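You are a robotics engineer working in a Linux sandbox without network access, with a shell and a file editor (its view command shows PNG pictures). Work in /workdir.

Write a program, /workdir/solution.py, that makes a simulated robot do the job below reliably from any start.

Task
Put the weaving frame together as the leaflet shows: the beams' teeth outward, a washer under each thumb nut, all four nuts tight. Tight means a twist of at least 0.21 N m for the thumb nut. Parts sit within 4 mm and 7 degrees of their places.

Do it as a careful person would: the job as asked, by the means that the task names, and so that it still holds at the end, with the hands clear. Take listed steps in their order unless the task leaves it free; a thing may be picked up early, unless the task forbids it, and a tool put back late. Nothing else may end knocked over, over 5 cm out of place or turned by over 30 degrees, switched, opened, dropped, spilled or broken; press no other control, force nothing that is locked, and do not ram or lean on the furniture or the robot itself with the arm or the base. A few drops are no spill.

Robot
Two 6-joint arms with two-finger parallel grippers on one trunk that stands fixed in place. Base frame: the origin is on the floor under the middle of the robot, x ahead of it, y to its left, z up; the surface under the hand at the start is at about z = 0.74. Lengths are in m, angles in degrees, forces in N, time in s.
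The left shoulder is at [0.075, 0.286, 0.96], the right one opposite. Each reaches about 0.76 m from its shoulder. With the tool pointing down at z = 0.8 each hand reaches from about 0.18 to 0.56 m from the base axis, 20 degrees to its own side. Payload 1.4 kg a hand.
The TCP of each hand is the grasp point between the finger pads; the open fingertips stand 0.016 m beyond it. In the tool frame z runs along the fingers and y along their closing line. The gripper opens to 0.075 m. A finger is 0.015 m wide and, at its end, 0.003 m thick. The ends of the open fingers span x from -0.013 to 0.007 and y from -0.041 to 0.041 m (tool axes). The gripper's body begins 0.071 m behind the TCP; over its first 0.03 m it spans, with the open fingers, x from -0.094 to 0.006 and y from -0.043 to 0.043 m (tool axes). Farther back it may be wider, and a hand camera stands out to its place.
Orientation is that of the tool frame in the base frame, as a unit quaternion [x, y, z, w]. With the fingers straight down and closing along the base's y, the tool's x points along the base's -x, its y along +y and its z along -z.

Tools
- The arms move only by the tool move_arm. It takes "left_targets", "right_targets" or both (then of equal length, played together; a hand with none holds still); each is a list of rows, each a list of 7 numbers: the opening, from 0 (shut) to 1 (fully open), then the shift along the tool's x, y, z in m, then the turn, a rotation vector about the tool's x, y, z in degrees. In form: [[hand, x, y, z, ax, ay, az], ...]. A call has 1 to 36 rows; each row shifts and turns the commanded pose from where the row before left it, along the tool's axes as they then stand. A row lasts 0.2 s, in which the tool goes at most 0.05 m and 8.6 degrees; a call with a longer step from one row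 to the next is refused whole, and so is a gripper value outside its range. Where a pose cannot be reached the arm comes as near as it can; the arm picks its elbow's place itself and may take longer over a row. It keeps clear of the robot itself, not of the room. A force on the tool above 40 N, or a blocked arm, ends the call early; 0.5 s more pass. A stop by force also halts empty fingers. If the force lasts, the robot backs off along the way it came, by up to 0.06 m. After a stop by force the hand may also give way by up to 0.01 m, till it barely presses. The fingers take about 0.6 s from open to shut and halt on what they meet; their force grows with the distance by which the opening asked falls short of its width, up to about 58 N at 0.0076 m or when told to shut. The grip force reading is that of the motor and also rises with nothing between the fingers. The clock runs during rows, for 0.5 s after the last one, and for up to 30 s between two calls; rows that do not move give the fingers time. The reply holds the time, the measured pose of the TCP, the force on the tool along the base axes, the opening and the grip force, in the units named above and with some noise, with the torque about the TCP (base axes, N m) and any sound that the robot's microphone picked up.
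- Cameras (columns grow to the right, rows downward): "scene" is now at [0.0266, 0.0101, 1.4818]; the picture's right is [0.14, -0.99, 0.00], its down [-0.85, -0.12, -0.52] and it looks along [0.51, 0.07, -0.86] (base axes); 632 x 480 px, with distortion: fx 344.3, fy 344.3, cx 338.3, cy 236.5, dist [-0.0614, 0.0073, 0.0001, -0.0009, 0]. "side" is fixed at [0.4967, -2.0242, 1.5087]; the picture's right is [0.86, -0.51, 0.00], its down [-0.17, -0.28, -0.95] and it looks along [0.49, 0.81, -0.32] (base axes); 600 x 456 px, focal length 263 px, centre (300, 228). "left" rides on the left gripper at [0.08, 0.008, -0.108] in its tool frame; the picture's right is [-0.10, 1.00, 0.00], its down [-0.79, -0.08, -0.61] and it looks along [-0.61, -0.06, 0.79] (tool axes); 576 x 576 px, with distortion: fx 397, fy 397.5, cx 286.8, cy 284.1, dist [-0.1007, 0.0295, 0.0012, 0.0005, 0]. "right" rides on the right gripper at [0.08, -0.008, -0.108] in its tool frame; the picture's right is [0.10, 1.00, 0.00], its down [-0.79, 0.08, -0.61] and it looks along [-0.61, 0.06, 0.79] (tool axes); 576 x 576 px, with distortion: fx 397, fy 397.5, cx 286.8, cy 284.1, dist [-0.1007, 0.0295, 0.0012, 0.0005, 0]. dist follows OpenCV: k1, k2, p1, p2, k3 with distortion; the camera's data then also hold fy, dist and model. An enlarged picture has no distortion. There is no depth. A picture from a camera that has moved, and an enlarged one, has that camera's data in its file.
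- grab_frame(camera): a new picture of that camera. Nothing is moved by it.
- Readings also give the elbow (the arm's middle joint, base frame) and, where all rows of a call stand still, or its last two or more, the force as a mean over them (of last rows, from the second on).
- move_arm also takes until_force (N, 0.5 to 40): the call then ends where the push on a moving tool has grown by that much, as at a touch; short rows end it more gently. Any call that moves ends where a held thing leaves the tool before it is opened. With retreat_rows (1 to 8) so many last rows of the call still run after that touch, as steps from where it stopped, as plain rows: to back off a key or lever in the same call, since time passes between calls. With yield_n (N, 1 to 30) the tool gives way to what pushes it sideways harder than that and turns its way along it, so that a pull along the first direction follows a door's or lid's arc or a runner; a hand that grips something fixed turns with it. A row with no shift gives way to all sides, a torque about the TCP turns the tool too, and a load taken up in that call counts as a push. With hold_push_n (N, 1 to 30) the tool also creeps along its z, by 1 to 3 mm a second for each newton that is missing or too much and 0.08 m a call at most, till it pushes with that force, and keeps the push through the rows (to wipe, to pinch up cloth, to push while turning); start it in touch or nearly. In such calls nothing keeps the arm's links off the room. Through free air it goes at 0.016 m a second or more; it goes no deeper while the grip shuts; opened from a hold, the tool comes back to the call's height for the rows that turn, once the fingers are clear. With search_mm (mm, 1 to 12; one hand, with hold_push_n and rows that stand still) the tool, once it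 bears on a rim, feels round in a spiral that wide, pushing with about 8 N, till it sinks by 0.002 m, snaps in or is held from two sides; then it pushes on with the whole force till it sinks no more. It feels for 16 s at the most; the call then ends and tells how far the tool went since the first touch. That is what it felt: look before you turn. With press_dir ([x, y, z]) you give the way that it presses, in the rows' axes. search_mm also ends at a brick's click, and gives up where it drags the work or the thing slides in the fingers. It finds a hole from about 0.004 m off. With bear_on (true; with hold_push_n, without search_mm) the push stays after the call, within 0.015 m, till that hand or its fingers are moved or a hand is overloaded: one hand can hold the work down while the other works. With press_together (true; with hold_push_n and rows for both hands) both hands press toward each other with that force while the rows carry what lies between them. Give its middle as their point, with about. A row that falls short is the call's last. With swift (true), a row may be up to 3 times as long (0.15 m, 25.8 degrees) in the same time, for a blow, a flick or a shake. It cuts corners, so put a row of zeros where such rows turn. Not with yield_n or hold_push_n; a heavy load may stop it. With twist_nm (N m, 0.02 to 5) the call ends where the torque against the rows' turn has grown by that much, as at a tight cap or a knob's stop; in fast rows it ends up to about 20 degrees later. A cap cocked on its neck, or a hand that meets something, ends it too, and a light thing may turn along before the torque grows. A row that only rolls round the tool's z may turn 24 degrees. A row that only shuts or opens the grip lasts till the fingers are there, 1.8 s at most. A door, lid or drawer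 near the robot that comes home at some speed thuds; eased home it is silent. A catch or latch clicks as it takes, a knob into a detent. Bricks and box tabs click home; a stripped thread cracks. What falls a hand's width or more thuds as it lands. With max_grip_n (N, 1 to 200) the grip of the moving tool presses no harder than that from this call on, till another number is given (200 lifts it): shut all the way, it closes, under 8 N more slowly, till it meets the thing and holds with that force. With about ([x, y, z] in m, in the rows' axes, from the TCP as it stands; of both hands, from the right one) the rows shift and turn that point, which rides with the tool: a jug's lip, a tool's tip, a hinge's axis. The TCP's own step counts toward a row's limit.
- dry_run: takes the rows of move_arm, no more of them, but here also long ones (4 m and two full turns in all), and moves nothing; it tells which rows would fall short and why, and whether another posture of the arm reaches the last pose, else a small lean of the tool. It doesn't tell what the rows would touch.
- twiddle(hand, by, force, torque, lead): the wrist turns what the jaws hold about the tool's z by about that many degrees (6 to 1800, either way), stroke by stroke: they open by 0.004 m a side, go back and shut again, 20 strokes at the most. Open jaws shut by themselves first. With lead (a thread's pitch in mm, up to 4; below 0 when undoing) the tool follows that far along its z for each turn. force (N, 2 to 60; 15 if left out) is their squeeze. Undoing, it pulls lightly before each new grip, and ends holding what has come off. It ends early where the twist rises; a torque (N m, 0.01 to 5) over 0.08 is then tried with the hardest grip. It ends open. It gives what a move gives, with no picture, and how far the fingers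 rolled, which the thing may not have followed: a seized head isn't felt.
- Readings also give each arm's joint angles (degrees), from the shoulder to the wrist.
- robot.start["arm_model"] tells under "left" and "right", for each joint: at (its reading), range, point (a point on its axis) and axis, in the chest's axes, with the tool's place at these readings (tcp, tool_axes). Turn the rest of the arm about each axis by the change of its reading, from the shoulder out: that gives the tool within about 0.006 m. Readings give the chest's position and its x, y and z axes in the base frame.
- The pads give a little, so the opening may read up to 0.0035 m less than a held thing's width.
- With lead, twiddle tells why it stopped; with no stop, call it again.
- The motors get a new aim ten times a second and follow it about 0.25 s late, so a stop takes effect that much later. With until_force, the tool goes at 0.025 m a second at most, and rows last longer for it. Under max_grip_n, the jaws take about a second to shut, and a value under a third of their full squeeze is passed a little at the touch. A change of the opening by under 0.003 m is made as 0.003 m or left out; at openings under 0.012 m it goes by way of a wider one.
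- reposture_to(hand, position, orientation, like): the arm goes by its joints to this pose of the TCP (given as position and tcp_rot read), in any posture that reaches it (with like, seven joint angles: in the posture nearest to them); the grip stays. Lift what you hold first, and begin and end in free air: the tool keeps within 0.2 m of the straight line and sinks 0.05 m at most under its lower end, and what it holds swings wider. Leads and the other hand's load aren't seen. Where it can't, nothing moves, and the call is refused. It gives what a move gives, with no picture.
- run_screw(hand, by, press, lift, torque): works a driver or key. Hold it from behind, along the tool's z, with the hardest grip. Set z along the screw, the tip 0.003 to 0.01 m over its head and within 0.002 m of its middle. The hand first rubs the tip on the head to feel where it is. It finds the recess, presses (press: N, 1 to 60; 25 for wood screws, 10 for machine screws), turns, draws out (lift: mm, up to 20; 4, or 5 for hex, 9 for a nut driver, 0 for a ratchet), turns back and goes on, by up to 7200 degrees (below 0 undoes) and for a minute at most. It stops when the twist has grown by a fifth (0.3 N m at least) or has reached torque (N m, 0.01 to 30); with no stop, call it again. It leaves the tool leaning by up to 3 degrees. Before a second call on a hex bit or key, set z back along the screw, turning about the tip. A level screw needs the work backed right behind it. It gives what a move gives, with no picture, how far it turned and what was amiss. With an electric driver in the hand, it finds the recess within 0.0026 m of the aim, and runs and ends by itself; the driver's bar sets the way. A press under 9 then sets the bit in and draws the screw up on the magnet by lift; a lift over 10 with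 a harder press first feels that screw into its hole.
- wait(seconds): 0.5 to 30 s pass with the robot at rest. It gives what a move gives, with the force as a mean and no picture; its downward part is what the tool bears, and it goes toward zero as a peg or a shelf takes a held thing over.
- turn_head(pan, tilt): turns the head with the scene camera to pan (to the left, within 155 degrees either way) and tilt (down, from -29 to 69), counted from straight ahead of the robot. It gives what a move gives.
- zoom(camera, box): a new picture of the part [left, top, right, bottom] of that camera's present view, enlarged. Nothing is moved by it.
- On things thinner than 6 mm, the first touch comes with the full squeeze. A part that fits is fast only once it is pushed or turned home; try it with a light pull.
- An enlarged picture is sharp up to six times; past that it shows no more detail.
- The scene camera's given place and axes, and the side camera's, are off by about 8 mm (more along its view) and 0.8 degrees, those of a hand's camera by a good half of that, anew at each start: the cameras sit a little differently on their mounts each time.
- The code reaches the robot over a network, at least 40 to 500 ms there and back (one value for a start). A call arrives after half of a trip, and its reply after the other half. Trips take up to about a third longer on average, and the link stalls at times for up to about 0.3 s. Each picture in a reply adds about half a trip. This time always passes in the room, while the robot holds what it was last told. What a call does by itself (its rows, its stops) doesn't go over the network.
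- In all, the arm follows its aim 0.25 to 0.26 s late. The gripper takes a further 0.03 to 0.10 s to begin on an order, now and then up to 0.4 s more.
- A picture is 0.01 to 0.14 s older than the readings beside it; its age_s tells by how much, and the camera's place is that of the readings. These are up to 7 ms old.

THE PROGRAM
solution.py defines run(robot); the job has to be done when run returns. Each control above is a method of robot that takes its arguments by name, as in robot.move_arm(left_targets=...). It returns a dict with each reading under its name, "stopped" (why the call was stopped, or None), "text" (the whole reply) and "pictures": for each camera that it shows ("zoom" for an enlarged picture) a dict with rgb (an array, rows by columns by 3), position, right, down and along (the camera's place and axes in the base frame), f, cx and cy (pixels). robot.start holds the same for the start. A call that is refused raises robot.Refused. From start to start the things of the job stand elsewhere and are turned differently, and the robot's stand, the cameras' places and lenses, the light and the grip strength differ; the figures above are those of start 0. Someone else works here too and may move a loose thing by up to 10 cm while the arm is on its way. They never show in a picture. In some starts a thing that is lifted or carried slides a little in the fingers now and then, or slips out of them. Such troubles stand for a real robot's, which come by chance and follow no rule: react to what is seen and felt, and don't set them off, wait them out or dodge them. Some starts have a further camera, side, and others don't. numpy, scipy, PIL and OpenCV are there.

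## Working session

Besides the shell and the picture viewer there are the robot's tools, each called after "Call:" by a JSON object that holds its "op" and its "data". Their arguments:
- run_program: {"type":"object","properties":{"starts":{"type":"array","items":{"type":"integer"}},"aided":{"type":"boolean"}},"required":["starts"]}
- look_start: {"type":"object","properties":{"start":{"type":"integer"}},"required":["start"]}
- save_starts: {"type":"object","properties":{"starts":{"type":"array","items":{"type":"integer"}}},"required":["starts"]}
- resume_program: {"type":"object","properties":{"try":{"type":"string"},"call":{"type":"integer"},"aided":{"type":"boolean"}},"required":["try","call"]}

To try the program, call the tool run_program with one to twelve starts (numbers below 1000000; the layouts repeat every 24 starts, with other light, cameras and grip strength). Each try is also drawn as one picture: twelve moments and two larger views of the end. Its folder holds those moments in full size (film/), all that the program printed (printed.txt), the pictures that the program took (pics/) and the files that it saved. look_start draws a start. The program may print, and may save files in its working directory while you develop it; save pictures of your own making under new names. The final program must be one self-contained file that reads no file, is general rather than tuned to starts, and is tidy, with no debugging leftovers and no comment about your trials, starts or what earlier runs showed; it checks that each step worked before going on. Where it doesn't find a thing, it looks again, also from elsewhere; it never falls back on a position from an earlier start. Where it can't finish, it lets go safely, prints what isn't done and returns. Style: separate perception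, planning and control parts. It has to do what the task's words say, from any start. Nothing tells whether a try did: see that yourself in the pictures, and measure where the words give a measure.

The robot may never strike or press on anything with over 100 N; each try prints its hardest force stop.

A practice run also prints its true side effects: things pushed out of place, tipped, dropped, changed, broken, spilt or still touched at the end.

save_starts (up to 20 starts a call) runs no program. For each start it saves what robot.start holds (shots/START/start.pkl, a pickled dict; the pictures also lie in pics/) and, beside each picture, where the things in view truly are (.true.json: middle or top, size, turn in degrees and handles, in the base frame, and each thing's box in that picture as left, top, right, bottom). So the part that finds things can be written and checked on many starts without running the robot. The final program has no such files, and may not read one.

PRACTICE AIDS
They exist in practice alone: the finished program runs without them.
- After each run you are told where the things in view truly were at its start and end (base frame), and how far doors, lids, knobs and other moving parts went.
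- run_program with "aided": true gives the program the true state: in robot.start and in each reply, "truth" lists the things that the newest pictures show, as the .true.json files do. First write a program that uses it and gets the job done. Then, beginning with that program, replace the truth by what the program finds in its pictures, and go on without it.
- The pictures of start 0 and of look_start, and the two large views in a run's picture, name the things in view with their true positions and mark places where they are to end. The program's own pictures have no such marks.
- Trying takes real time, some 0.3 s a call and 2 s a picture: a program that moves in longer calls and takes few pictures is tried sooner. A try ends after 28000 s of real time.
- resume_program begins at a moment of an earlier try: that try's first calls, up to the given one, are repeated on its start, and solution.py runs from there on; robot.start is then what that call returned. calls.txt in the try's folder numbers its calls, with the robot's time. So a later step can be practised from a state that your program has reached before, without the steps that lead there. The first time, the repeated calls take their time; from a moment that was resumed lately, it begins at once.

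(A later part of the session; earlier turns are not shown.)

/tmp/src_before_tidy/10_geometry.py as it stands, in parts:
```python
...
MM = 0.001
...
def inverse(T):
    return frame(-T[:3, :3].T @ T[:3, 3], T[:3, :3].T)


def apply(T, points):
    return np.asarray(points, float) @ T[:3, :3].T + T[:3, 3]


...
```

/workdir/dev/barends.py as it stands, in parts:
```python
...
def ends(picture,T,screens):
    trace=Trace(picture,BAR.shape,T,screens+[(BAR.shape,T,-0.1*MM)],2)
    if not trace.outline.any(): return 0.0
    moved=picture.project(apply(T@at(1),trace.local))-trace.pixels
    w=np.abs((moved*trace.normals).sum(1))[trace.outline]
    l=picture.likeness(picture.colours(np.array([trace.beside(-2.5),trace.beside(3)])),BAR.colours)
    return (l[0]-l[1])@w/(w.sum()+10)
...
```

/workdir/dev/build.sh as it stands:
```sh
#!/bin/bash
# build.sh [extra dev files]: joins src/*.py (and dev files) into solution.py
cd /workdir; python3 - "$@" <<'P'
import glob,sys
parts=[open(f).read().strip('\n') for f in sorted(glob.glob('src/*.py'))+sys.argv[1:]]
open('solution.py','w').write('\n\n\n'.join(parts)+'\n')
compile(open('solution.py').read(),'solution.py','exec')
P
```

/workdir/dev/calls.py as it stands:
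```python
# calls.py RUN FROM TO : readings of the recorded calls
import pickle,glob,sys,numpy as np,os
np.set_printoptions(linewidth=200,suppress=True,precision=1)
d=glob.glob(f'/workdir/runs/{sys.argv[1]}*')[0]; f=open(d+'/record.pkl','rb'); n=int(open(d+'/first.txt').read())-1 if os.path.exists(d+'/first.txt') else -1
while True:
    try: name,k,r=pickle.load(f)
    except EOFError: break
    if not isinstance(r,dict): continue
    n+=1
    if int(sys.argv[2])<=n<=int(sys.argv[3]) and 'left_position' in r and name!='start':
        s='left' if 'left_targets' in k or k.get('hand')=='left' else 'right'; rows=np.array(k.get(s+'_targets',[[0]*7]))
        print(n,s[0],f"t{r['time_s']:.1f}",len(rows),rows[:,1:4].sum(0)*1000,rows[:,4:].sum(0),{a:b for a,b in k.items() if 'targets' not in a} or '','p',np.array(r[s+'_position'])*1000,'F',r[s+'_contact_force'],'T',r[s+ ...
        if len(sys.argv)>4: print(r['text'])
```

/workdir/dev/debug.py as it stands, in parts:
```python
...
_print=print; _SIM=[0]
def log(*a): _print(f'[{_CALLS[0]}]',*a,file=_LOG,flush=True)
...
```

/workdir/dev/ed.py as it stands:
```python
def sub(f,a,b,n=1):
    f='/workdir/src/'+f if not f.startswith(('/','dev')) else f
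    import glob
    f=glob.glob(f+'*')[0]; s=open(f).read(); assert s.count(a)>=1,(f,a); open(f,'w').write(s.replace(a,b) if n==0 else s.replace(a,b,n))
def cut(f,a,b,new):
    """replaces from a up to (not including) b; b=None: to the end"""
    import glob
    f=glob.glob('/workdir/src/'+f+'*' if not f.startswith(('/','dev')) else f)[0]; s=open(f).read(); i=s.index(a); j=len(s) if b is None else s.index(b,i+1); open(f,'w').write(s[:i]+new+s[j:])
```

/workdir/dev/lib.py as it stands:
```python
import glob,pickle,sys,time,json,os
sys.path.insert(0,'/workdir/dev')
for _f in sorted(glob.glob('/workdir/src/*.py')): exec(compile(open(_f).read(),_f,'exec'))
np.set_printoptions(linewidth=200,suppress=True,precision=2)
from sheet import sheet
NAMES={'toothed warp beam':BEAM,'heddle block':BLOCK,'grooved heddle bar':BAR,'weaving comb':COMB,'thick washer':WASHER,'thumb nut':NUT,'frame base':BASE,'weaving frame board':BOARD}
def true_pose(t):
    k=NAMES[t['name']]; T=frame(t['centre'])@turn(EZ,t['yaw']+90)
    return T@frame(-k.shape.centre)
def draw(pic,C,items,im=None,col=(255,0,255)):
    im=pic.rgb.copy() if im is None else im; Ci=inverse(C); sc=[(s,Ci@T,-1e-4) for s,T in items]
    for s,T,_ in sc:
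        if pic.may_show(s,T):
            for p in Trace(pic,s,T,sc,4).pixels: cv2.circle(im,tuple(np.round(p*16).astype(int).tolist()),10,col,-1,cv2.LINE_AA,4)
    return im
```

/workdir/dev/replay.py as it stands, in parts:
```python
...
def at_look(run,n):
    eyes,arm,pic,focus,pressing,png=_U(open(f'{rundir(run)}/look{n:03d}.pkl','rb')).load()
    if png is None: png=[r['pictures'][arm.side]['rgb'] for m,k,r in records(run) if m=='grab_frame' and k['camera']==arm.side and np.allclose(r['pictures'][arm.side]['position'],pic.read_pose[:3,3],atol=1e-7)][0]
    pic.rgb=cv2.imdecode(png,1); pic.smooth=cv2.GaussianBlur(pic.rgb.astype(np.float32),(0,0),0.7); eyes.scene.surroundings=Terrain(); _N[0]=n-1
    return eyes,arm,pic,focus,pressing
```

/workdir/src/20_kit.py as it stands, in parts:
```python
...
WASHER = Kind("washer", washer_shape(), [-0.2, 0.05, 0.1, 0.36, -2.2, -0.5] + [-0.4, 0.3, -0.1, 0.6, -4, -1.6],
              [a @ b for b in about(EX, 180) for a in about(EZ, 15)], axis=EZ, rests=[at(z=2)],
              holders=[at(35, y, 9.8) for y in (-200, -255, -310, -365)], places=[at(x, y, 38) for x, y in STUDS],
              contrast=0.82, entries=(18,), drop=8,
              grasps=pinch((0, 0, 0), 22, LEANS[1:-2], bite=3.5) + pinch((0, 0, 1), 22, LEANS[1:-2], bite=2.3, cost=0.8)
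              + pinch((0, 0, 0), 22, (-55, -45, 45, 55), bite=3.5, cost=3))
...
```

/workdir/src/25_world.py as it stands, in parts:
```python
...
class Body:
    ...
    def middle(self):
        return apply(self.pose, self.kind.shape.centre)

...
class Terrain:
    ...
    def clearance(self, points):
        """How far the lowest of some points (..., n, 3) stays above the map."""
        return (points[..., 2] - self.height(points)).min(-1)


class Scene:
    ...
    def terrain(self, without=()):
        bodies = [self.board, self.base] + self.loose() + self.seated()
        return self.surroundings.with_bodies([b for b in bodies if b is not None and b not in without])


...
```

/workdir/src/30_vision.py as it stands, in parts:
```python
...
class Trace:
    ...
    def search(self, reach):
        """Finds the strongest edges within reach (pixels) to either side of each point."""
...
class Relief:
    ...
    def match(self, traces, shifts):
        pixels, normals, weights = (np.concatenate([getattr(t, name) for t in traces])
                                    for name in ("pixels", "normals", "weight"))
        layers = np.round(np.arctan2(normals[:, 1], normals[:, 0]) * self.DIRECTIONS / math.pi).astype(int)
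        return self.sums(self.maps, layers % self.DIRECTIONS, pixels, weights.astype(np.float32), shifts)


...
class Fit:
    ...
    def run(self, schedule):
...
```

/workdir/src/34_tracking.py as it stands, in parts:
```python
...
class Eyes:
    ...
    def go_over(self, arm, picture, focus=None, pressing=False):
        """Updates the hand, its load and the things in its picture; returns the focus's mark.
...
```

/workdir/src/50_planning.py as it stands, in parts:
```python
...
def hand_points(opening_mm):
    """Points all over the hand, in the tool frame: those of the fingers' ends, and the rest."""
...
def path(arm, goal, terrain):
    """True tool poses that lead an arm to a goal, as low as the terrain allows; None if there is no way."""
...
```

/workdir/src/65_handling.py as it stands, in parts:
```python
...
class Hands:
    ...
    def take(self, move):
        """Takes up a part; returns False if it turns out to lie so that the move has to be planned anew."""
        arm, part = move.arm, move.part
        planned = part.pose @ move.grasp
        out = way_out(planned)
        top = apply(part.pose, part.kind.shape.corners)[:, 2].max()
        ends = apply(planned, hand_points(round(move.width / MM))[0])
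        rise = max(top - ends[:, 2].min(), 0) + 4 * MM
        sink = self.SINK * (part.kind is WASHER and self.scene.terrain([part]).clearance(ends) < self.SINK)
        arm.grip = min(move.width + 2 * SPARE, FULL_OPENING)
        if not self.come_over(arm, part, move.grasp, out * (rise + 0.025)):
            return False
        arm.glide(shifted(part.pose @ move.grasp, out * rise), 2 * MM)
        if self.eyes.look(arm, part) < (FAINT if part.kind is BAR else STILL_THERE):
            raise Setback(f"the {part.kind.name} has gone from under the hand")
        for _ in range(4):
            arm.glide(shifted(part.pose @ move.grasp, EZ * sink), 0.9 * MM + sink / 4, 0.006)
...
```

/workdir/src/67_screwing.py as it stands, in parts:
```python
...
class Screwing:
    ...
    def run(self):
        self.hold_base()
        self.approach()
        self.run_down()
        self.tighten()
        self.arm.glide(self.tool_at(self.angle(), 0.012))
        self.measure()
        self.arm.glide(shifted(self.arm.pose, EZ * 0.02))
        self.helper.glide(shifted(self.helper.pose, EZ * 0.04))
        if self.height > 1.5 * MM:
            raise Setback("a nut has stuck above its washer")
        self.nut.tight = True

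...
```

```bash
cd /workdir; cat dev/L; for s in 73 75 77 81; do echo == $s; grep -n -B9 -A3 SETBACK runs/035_start$s/log.txt | cut -c1-170; done
```

```text
#!/bin/bash
# L RUN [grep-pattern]: a run's log, squeezed. Default pattern: the main events
for d in /workdir/runs/$1*; do echo "== $(basename $d)"; grep -E "${2:-MOVE|SLIDE|slid|SETBACK|PRINT|STOP|SOUND|SURVEY|FOUND|SCREW|REFUSED|Error}" $d/log.txt | sed 's/  */ /g; s/\[ /[/g; s/ \]/]/g; s/np.float64//g; s/array//g' | cut -c1-${W:-170}; done
== 73
242-[609] l184 0.56/776 b0.8/707 t 0.5/0.1 m 0.72 d 0.1/0.4 P [ 0.5  0.3 14.1] 0.5
243-[611] l185 0.57/765 b0.8/703 t 0.8/0.1 m 0.72 d 0.1/0.2 P [ 0.5 -0.   5.7] 0.4
244-[613] l186 0.55/760 b0.7/700 t 0.3/0.1 m 0.8 d 0.1/0.2 P [ 0.6 -0.  -0. ] 0.1
245-[616] l187 0.58/877 b0.9/680 t 0.1/0.1 m 0.82 d 0.6/0.8
246-[616] SLIDE right block [ 645.4 -271.5  751.1] by [-120.    0.    0.] lean 43
247-[621] r188 0.38/448 b0.0/0 t 1.6/0.1 m 0.72 d 1.1/3.6
248-[621] True FOUND AGAIN 0/0 False 0s
249-[626] r189 0.33/688 b0.0/0 t 0.7/0.3 
250-[626] False FOUND AGAIN 0/0 False 7s
251:[626] SETBACK Looking again: the block has not come along. slide<carry<fill<work sim 1322 real 3444
252-[639] SURVEY 10s base [522.3 167.8] comb [ 615 -192  789]; block [ 531 -275  750]; bar [469 583 760] seated 11
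253-[639] MOVE right block from [ 531.  -274.7  750. ] cost 9.2 lean 35 w 0.03 to 1 t=3467
254-[642] r190 0.48/385 b0.0/0 t 1.2/0.1 m 0.82 d 0.6/0.3
== 75
65-[155] r59 0.58/462 b0.7/320 t 0.4/0.3 m 1.14 d 0.4/1.3
66-[157] r60 0.47/409 b0.6/313 t 1.9/0.1 m 0.97 d 0.4/2.9
67-[161] r61 0.58/494 b0.7/315 t 0.2/0.1 m 1.06 d 1.9/0.2
68-[161] MOVE left washer from [385.4  62.6 751. ] cost 3.9 lean 28 w 0.022 to 0 t=332
69-[165] l62 0.53/841 b0.8/367 t 1.0/0.0 m 1.01 d 0.7/0.1
70-[167] l63 0.48/643 b0.7/248 t 0.6/0.1 m 0.92 d 0.3/0.1
71-[170] l64 0.46/557 b0.7/194 t 1.2/0.2 m 0.85 d 0.1/0.1
72-[173] l65 0.51/760 b0.8/363 t 0.5/0.1 m 0.14 d 0.0/0.0
73-[175] l66 0.57/878 b0.8/755 t 1.7/0.1 m 0.31 d 0.0/0.0 P [-0.4  1.8 40.1] 0.1
74:[175] SETBACK Looking again: the washer is not in the fingers as it was. check_load<hover<seat<carry<fill<work sim 299 real 367
75-[189] SURVEY 6s base [517.7 119.6] comb [ 619 -239  789]; block [ 538 -288  772]; block [ 571 -323  750]; bar [449 515 760]; nut [ 401 -178  756]; nut [392 -60 756]; n
76-[189] MOVE left washer from [530.4  88.2 751. ] cost 3.9 lean 28 w 0.022 to 0 t=392
77-[192] l67 0.56/939 b0.8/783 t 0.6/0.1 m 1.06 d 0.2/0.2
== 77
188-[477] l155 0.43/618 b0.7/401 t 0.5/0.1 m 0.66 d 0.3/3.5 P [-0.2 -0.1  4.7] 0.5
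189-[479] S 60 swift o38.5 T-0.04 F[ 1.8  0.8 -0.7] H10.9 t1083/2288
190-[480] l156 0.42/612 b0.7/399 t 0.1/0.1 m 0.58 d 0.3/0.7 P [-0.3  0.   2.9] 0.7
191-[482] S 60 swift o38.7 T0.01 F[ 2.8  1.5 -1.9] H10.8 t1101/2380
192-[483] l157 0.44/612 b0.6/401 t 0.7/0.1 m 0.94 d 0.5/1.0 P [-0.4 -0.3  1.3] 0.8
193-[485] STOP move_arm stopped in row 5 (left hand): the torque grew by the amount asked; the commanded pose is now the measured one
194-[485] S 12 swift o28.2 T-0.02 F[ 2.4 -0.9 -0.5] H1.8 t1106/2402
195-[491] T 0.6 0.0271
196-[494] l158 0.38/641 b0.8/421 t 1.6/0.3 m 0.61 d 0.5/1.6 P [-0.2  0.3  1.3] 0.8
197:[496] SETBACK Looking again: a nut has stuck above its washer. run<work sim 1121 real 2463
198-[510] SURVEY 16s base [477.5 168.2] comb [ 575 -192  789]; block [569   7 772]; block [ 398 -210  772]; bar [397 580 760] seated 10
199-[510] SCREW 2 left 120 lean 0 hold [  -2.5 -111.4   52.8] cost 1.9
200-[513] r159 0.57/1373 b0.9/899 t 1.1/0.1 m 0.86 d 0.1/0.1
== 81
88-[201] r80 0.62/631 b0.8/434 t 1.1/0.1 m 1.02 d 0.0/0.1 P [ 0.5 -1.4 22.4] 0.5
89-[203] r81 0.61/616 b0.8/439 t 0.3/0.1 m 0.97 d 0.0/0.0 P [ 0.6 -0.6 19.4] 0.0
90-[205] r82 0.61/593 b0.8/425 t 0.3/0.1 m 1.0 d 0.0/0.0 P [-0.8 -0.4 14.3] 0.1
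91-[207] r83 0.60/562 b0.8/425 t 0.4/0.1 m 0.9 d 0.0/0.1 P [0.1 0.1 3.8] 0.0
92-[210] r84 0.61/697 b0.8/447 t 0.4/0.1 m 0.83 d 0.9/5.0
93-[210] MOVE right washer from [ 553.  -186.7  759. ] cost 10.5 lean 10 w 0.022 to (array([394.,   7., 751.]), 0, 0) t=471
94-[213] r85 0.53/645 b0.7/78 t 2.7/0.2 m 1.1 d 0.1/0.0
95-[215] r86 0.54/572 b0.6/28 t 0.3/0.1 m 1.07 d 0.0/0.1
96-[217] r87 0.53/562 b0.7/22 t 0.8/0.1 m 1.07 d 0.1/0.0
97:[218] SETBACK Looking again: the fingers did not close on the washer as they should. take<carry<fill<work sim 376 real 487
98-[229] SURVEY 7s base [527.8  68.4] comb [ 628 -291  789]; block [502 -90 772]; block [ 425 -255  772]; bar [466 478 760]; nut [ 391 -339  756]; nut [ 521 -344  756]; n
99-[229] MOVE left washer from [ 544.3 -189.1  756.5] cost 9.7 lean 51 w 0.022 to 2 t=507
100-[232] l88 0.60/691 b0.0/0 t 1.7/0.2 m 1.06 d 0.5/9.5
```

```bash
cd /workdir; grep -E "SCREW|\] T |SETBACK|STOP|SOUND" runs/035_start77/log.txt | cut -c1-100 | awk '{ if ($2=="T") printf "%s ", $3; else printf "\n%s\n", $0 }' | grep -v '^$' | cut -c1-260
```

```text
[355] SCREW 1 right 60 lean 42 hold [-44.2 110.5  51.9] cost 5.6
0.24 0.42 
[410] SCREW 3 right 120 lean 20 hold [  0.8 110.5  51.9] cost 0.9
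0.31 0.36 0.44 
[460] SCREW 2 left 120 lean 10 hold [  -1.4 -112.5   52.8] cost 1.7
[485] STOP move_arm stopped in row 5 (left hand): the torque grew by the amount asked; the commanded
0.6 
[496] SETBACK Looking again: a nut has stuck above its washer. run<work sim 1121 real 2463
[510] SCREW 2 left 120 lean 0 hold [  -2.5 -111.4   52.8] cost 1.9
0.68 
[530] SCREW 0 left 120 lean 10 hold [ -45.  -112.9   52.8] cost 1.7
[557] STOP move_arm stopped in row 16 (left hand): the torque grew by the amount asked; the commande
0.82 
```

```bash
cd /workdir; cat dev/crop.py | head -20; python3 dev/crop.py 4 130 035_start75:64,65,66 035_start81:86,87,88 035_start77:157,158; python3 dev/calls.py 035_start81 214 220 | cut -c1-220
```

```text
# crop.py COLS HALF [CY] run:n,n run:n ... : the fingers' region of look pictures, enlarged
import sys,glob,cv2,numpy as np
a=sys.argv[1:]; cols=int(a.pop(0)); h=int(a.pop(0)); cy=int(a.pop(0)) if a[0].isdigit() else 245; ims=[]; S=min(1260//cols,480)
for it in a:
  r,ns=it.split(':'); d=glob.glob(f'/workdir/runs/{r}*')[0] if r!='rp' else '/tmp/rp'
  for n in ns.split(','):
    im=cv2.imread(f'{d}/look{int(n):03d}.jpg'); im=cv2.resize(im[max(cy-h,0):cy+h,max(288-h,0):288+h],(S,S),interpolation=cv2.INTER_CUBIC); cv2.putText(im,n,(2,14),0,.5,(0,0,255),1); ims.append(im)
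while len(ims)%cols: ims.append(ims[0]*0)
cv2.imwrite('/workdir/pics/s.png',np.vstack([np.hstack(ims[i:i+cols]) for i in range(0,len(ims),cols)]))
214 r t373.0 3 [-4.3 -3.6 24. ] [ 0.   0.3 -0.2]  p [ 549.8 -181.4  779.8] F [-1.0, -0.4, 1.0] T [-0.03, 0.02, 0.0] o 0.0319 0.1 
216 r t374.3 2 [-1.2 -0.3  7.7] [ 0.1  0.2 -0.2]  p [ 549.4 -181.6  772.7] F [-0.1, -0.5, 0.0] T [0.02, 0.02, -0.01] o 0.0319 0.0 
218 r t376.2 2 [0. 0. 0.] [0. 0. 0.] {'max_grip_n': 45} p [ 551.6 -181.2  773.7] F [-1.9, -0.6, 0.7] T [0.0, 0.04, 0.02] o 0.0 0.1 
219 l t377.1 1 [0. 0. 0.] [0. 0. 0.]  p [ 113.6  514.2 1003. ] F [-0.3, -0.6, -0.8] T [0.01, 0.0, 0.0] o 0.0422 0.1 
220 r t378.9 6 [  9.    1.3 -46.1] [0.3 0.4 0.1]  p [ 552.1 -182.5  817.3] F [-0.9, -0.3, -0.7] T [0.03, -0.03, -0.03] o 0.0 0.0 
```

View /workdir/pics/s.png

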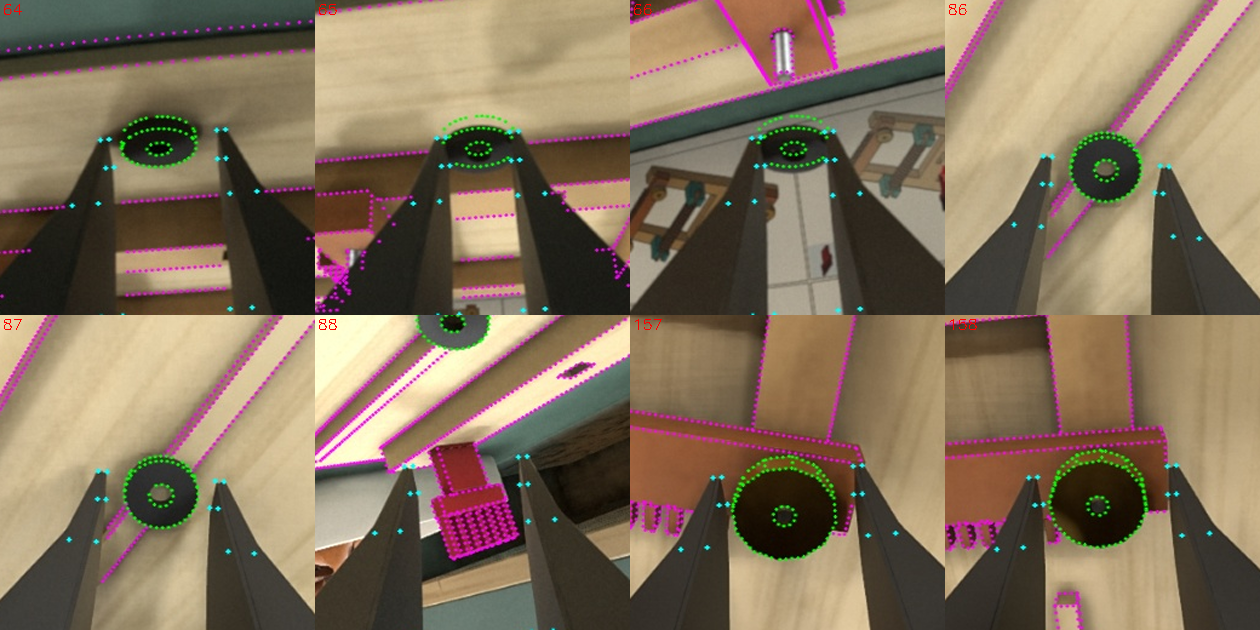

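```bash
cd /workdir; export OMP_NUM_THREADS=1 OPENBLAS_NUM_THREADS=1; cat dev/replay.py | head -40; cat > /tmp/a.py <<'E'
exec(open('/workdir/dev/replay.py').read())
import glob,re
for d in sorted(glob.glob('/workdir/runs/035*')):
    L=open(d+'/log.txt').read().split('\n'); run=d.split('/')[-1]
    for i,l in enumerate(L):
        if 'MOVE' in l and 'washer' in l:
            # last look before the grip
            ns=[int(re.match(r'\[\d+\] [lr](\d+)',x).group(1)) for x in L[i+1:i+9] if re.match(r'\[\d+\] [lr](\d+)',x)]
            last=None
            for n in ns:
                e,arm,pic,focus,pr=at_look(run,n)[:5]
                if arm.load is not None or focus is None or (last and focus.middle[0]!=focus.middle[0]): 
                    break
                m=e.go_over(arm,pic,focus,pr); ends=apply(arm.pose,hand_points(22)[0]); 
                last=(n,(ends[:,2].min()-focus.middle[2])*1000,apply(inverse(arm.pose),focus.middle)*1000,pr,focus.middle[2]*1000)
                if pr or last[1]<1.5: break
            txt=''
            if arm.load is not None: pass
            _print(run[-2:],re.search(r'lean \d+',l).group(0),last[0],'tip %.1f'%last[1],last[2],last[3],'%.0f'%last[4])
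E
python3 /tmp/a.py 2>&1 | tail -50
```

```text
# usage: exec; replay(run, upto=None) feeds a run's recorded replies to the present code (cwd /tmp/rp)
import glob,pickle,sys,os,time
REPLAY=True
os.makedirs('/tmp/rp',exist_ok=True); os.chdir('/tmp/rp')
for _f in glob.glob('look*'): os.remove(_f)
exec(open('/workdir/dev/lib.py').read())
exec(compile(open('/workdir/dev/debug.py').read(),'/workdir/dev/debug.py','exec'))
class End(BaseException): pass
def rundir(run): return glob.glob(f'/workdir/runs/{run}*')[0]
@functools.lru_cache(1)
def records(run):
    f=open(rundir(run)+'/record.pkl','rb'); out=[]
    while True:
        try: out.append(pickle.load(f))
        except EOFError: return out
def thaw(r): return dict(r,pictures={c:dict(p,rgb=cv2.imdecode(p['rgb'],1)) for c,p in r['pictures'].items()})
class Replay:
    class Refused(Exception): pass
    def __init__(s,run,skip=0,upto=10**9):
        s.rec=records(run); s.start=thaw(s.rec[0][2]); s.i=0; s.upto=upto; s.arms=[]; s.moved=None
        try: first=int(open(rundir(run)+'/first.txt').read())
        except OSError: first=0
        while skip>first: s.i+=1; skip-=isinstance(s.rec[s.i][2],dict)
    def __getattr__(s,n):
        def g(**k):
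            s.i+=1
            if n=='move_arm' and s.i<len(s.rec) and s.rec[s.i][0]!=n: s.i-=1; _CALLS[0]-=1; return thaw(s.moved)
            if n=='grab_frame':
                while s.i<len(s.rec) and s.rec[s.i][0]=='move_arm':
                    s.moved=s.rec[s.i][2]; s.i+=1; _CALLS[0]+=1
                    for a in s.arms: a.note(s.moved)
            if s.i<len(s.rec) and s.rec[s.i][0]=='move_arm': s.moved=s.rec[s.i][2]
            if s.i>=len(s.rec) or _CALLS[0]>=s.upto: raise End('end of record')
            m,_,r=s.rec[s.i]
            if m!=n: raise End(f'diverged at {_CALLS[0]+1}: {n} vs {m}')
            if isinstance(r,str): raise s.Refused(r)
            return thaw(r)
        return g
def at_snap(run,call,upto=10**9):
    r=Replay(run,call,upto); Proxy(r); h=restore(f'{rundir(run)}/snap{call:04d}.pkl'); r.arms=h.arms; return h
73 lean 35 52 tip -3.8 [ 2.7 -0.  13.6] False 759
73 lean 45 61 tip -3.9 [ 3.   0.  13.5] False 759
73 lean 20 73 tip -4.1 [ 0.2 -0.1 13.8] False 759
73 lean 20 84 tip -2.3 [ 2.8 -0.9 14.7] True 759
73 lean 0 91 tip -1.8 [ 0.6  0.3 14.2] True 751
74 lean 0 47 tip -3.4 [-1.5  0.1 12.7] False 759
74 lean 35 59 tip -3.5 [ 3.4 -0.1 13.5] False 759
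74 lean 0 69 tip -3.1 [-0.8  0.6 12.9] False 759
74 lean 10 78 tip -3.0 [-2.3 -0.1 13.3] False 759
75 lean 35 47 tip -2.5 [ 3.6 -0.1 14.6] False 759
75 lean 10 57 tip -2.1 [-1.4 -1.2 14.4] False 759
75 lean 28 64 tip -2.1 [ 3.9 -1.3 14.8] True 751
75 lean 28 69 tip -2.1 [ 4.   0.6 14.7] True 751
75 lean 20 81 tip -1.4 [ 3.4  1.3 15.5] False 759
75 lean 20 95 tip -2.4 [ 1.8 -0.5 15.1] True 759
75 lean 0 102 tip -2.9 [ 0.7 -1.  13.1] True 751
77 lean 10 45 tip -2.3 [-1.   0.8 14.2] False 759
77 lean 35 56 tip -3.2 [ 2.7 -0.1 14.5] False 759
77 lean 10 66 tip -4.3 [-2.3 -0.5 12. ] False 759
77 lean 10 77 tip -3.4 [ 0.6 -0.2 13.5] True 759
77 lean 0 84 tip -2.7 [-0.6 -0.4 13.3] True 751
78 lean 35 47 tip -4.3 [ 2.1  1.  13.5] False 759
78 lean 0 58 tip -1.0 [-1.2 -0.2 15.1] False 759
78 lean 28 65 tip -2.0 [ 4.2 -0.5 14.7] True 751
78 lean 10 76 tip -3.2 [-0.3 -0.6 13.4] False 759
78 lean 0 87 tip -0.5 [-1.3 -0.8 15.5] False 759
78 lean 0 94 tip -2.8 [-0.2 -0.  13.3] True 751
79 lean 35 55 tip -4.0 [ 2.2 -1.6 13.7] False 759
79 lean 35 66 tip -3.6 [ 3.4 -0.5 13.5] False 759
79 lean 10 76 tip -4.1 [-1.4  0.2 12.3] False 759
79 lean 10 87 tip -1.0 [ 0.1  0.4 15.8] False 759
79 lean 0 94 tip -2.0 [-0.3  0.2 14. ] True 751
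81 lean 35 49 tip -3.5 [ 2.5  0.8 14.3] False 759
81 lean 10 59 tip -1.1 [-0.3 -0.  15.5] False 759
81 lean 28 66 tip -1.9 [ 3.2  0.3 15.4] True 751
81 lean 10 77 tip -4.2 [-0.7  0.3 12.3] False 759
81 lean 10 87 tip -0.4 [-0.1  0.5 16.3] False 759
81 lean 51 91 tip -6.4 [-0.2  0.6 14.9] False 757
81 lean 21 91 tip -6.4 [-0.2  0.6 14.9] False 757
81 lean 0 98 tip -2.6 [ 0.4 -0.1 13.4] True 751
83 lean 20 44 tip -3.9 [ 1.9 -0.6 13.4] False 759
83 lean 0 56 tip -2.0 [-0.4 -0.4 14. ] False 759
83 lean 10 63 tip -3.0 [-0.1  0.1 13.8] True 751
83 lean 0 72 tip -3.7 [-1.6  1.  12.3] False 759
83 lean 28 81 tip -3.2 [ 2.2 -0.8 14.4] False 759
```

```bash
cd /workdir; cat > /tmp/e.py <<'E'
import sys; sys.path.insert(0,'/workdir/dev')
from ed import *
sub('65',"sink = self.SINK * (part.kind is WASHER and self.scene.terrain([part]).clearance(ends) < self.SINK)",
 "sink = self.SINK * (part.kind is WASHER and ends[:, 2].min() > part.middle[2] - self.SINK)")
sub('67',"if self.height > 1.5 * MM:","if self.height > 2.5 * MM:")
E
python3 /tmp/e.py; dev/build.sh dev/debug.py; export OMP_NUM_THREADS=1 OPENBLAS_NUM_THREADS=1; python3 dev/t7.py 0 8 | cut -c1-400; for s in 73 75 74 77 78 79 81 83; do grep -E "SCREW|\] T " runs/035_start$s/log.txt | awk '{ if ($2=="T") v=$3; else {printf "%s ", v; v=""} } END {print v}'; done
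```

```text
0 beL35>0(3) beL10>s(16) beL20>s(10) beL10>1(0) waR35>1(3) waR0>s(12) waL28>0(4) waR0>3(1) blR31>s(4) waR35>2(5) nuL28>0(2) nuR35>1(4) nuR0>3(0) nuL28>2(2) Tl90 Tl120 Tr120 Tr60 blR45>0(7) blR24>1(1) baL28>0(2) coR48>0(9) sim 1056s cpu 13s
8 beL0>0(0) beL10>s(8) beL0>1(0) waL20>0(1) waL28>1(2) waR10>3(0) blR4>s(4) waL35>2(3) nuL0>0(0) nuL10>1(1) nuR0>3(0) nuR6>2(3) Tl120 Tr60 Tr120 Tl120 blL0>0(0) blR35>1(7) baL1>0(0) coR0>s(6) coL0>0(0) sim 994s cpu 15s
 0.46 0.61 0.53 0.41
 0.42 0.7 0.41 0.47
 0.48 0.42 0.52 0.42
 0.42 0.44 0.6 0.68 0.82
 0.54 0.6 0.44 0.48
 0.63 0.43 0.42 0.42
 0.44 0.48 0.57 0.41
 0.57 0.41 0.47 0.41
```

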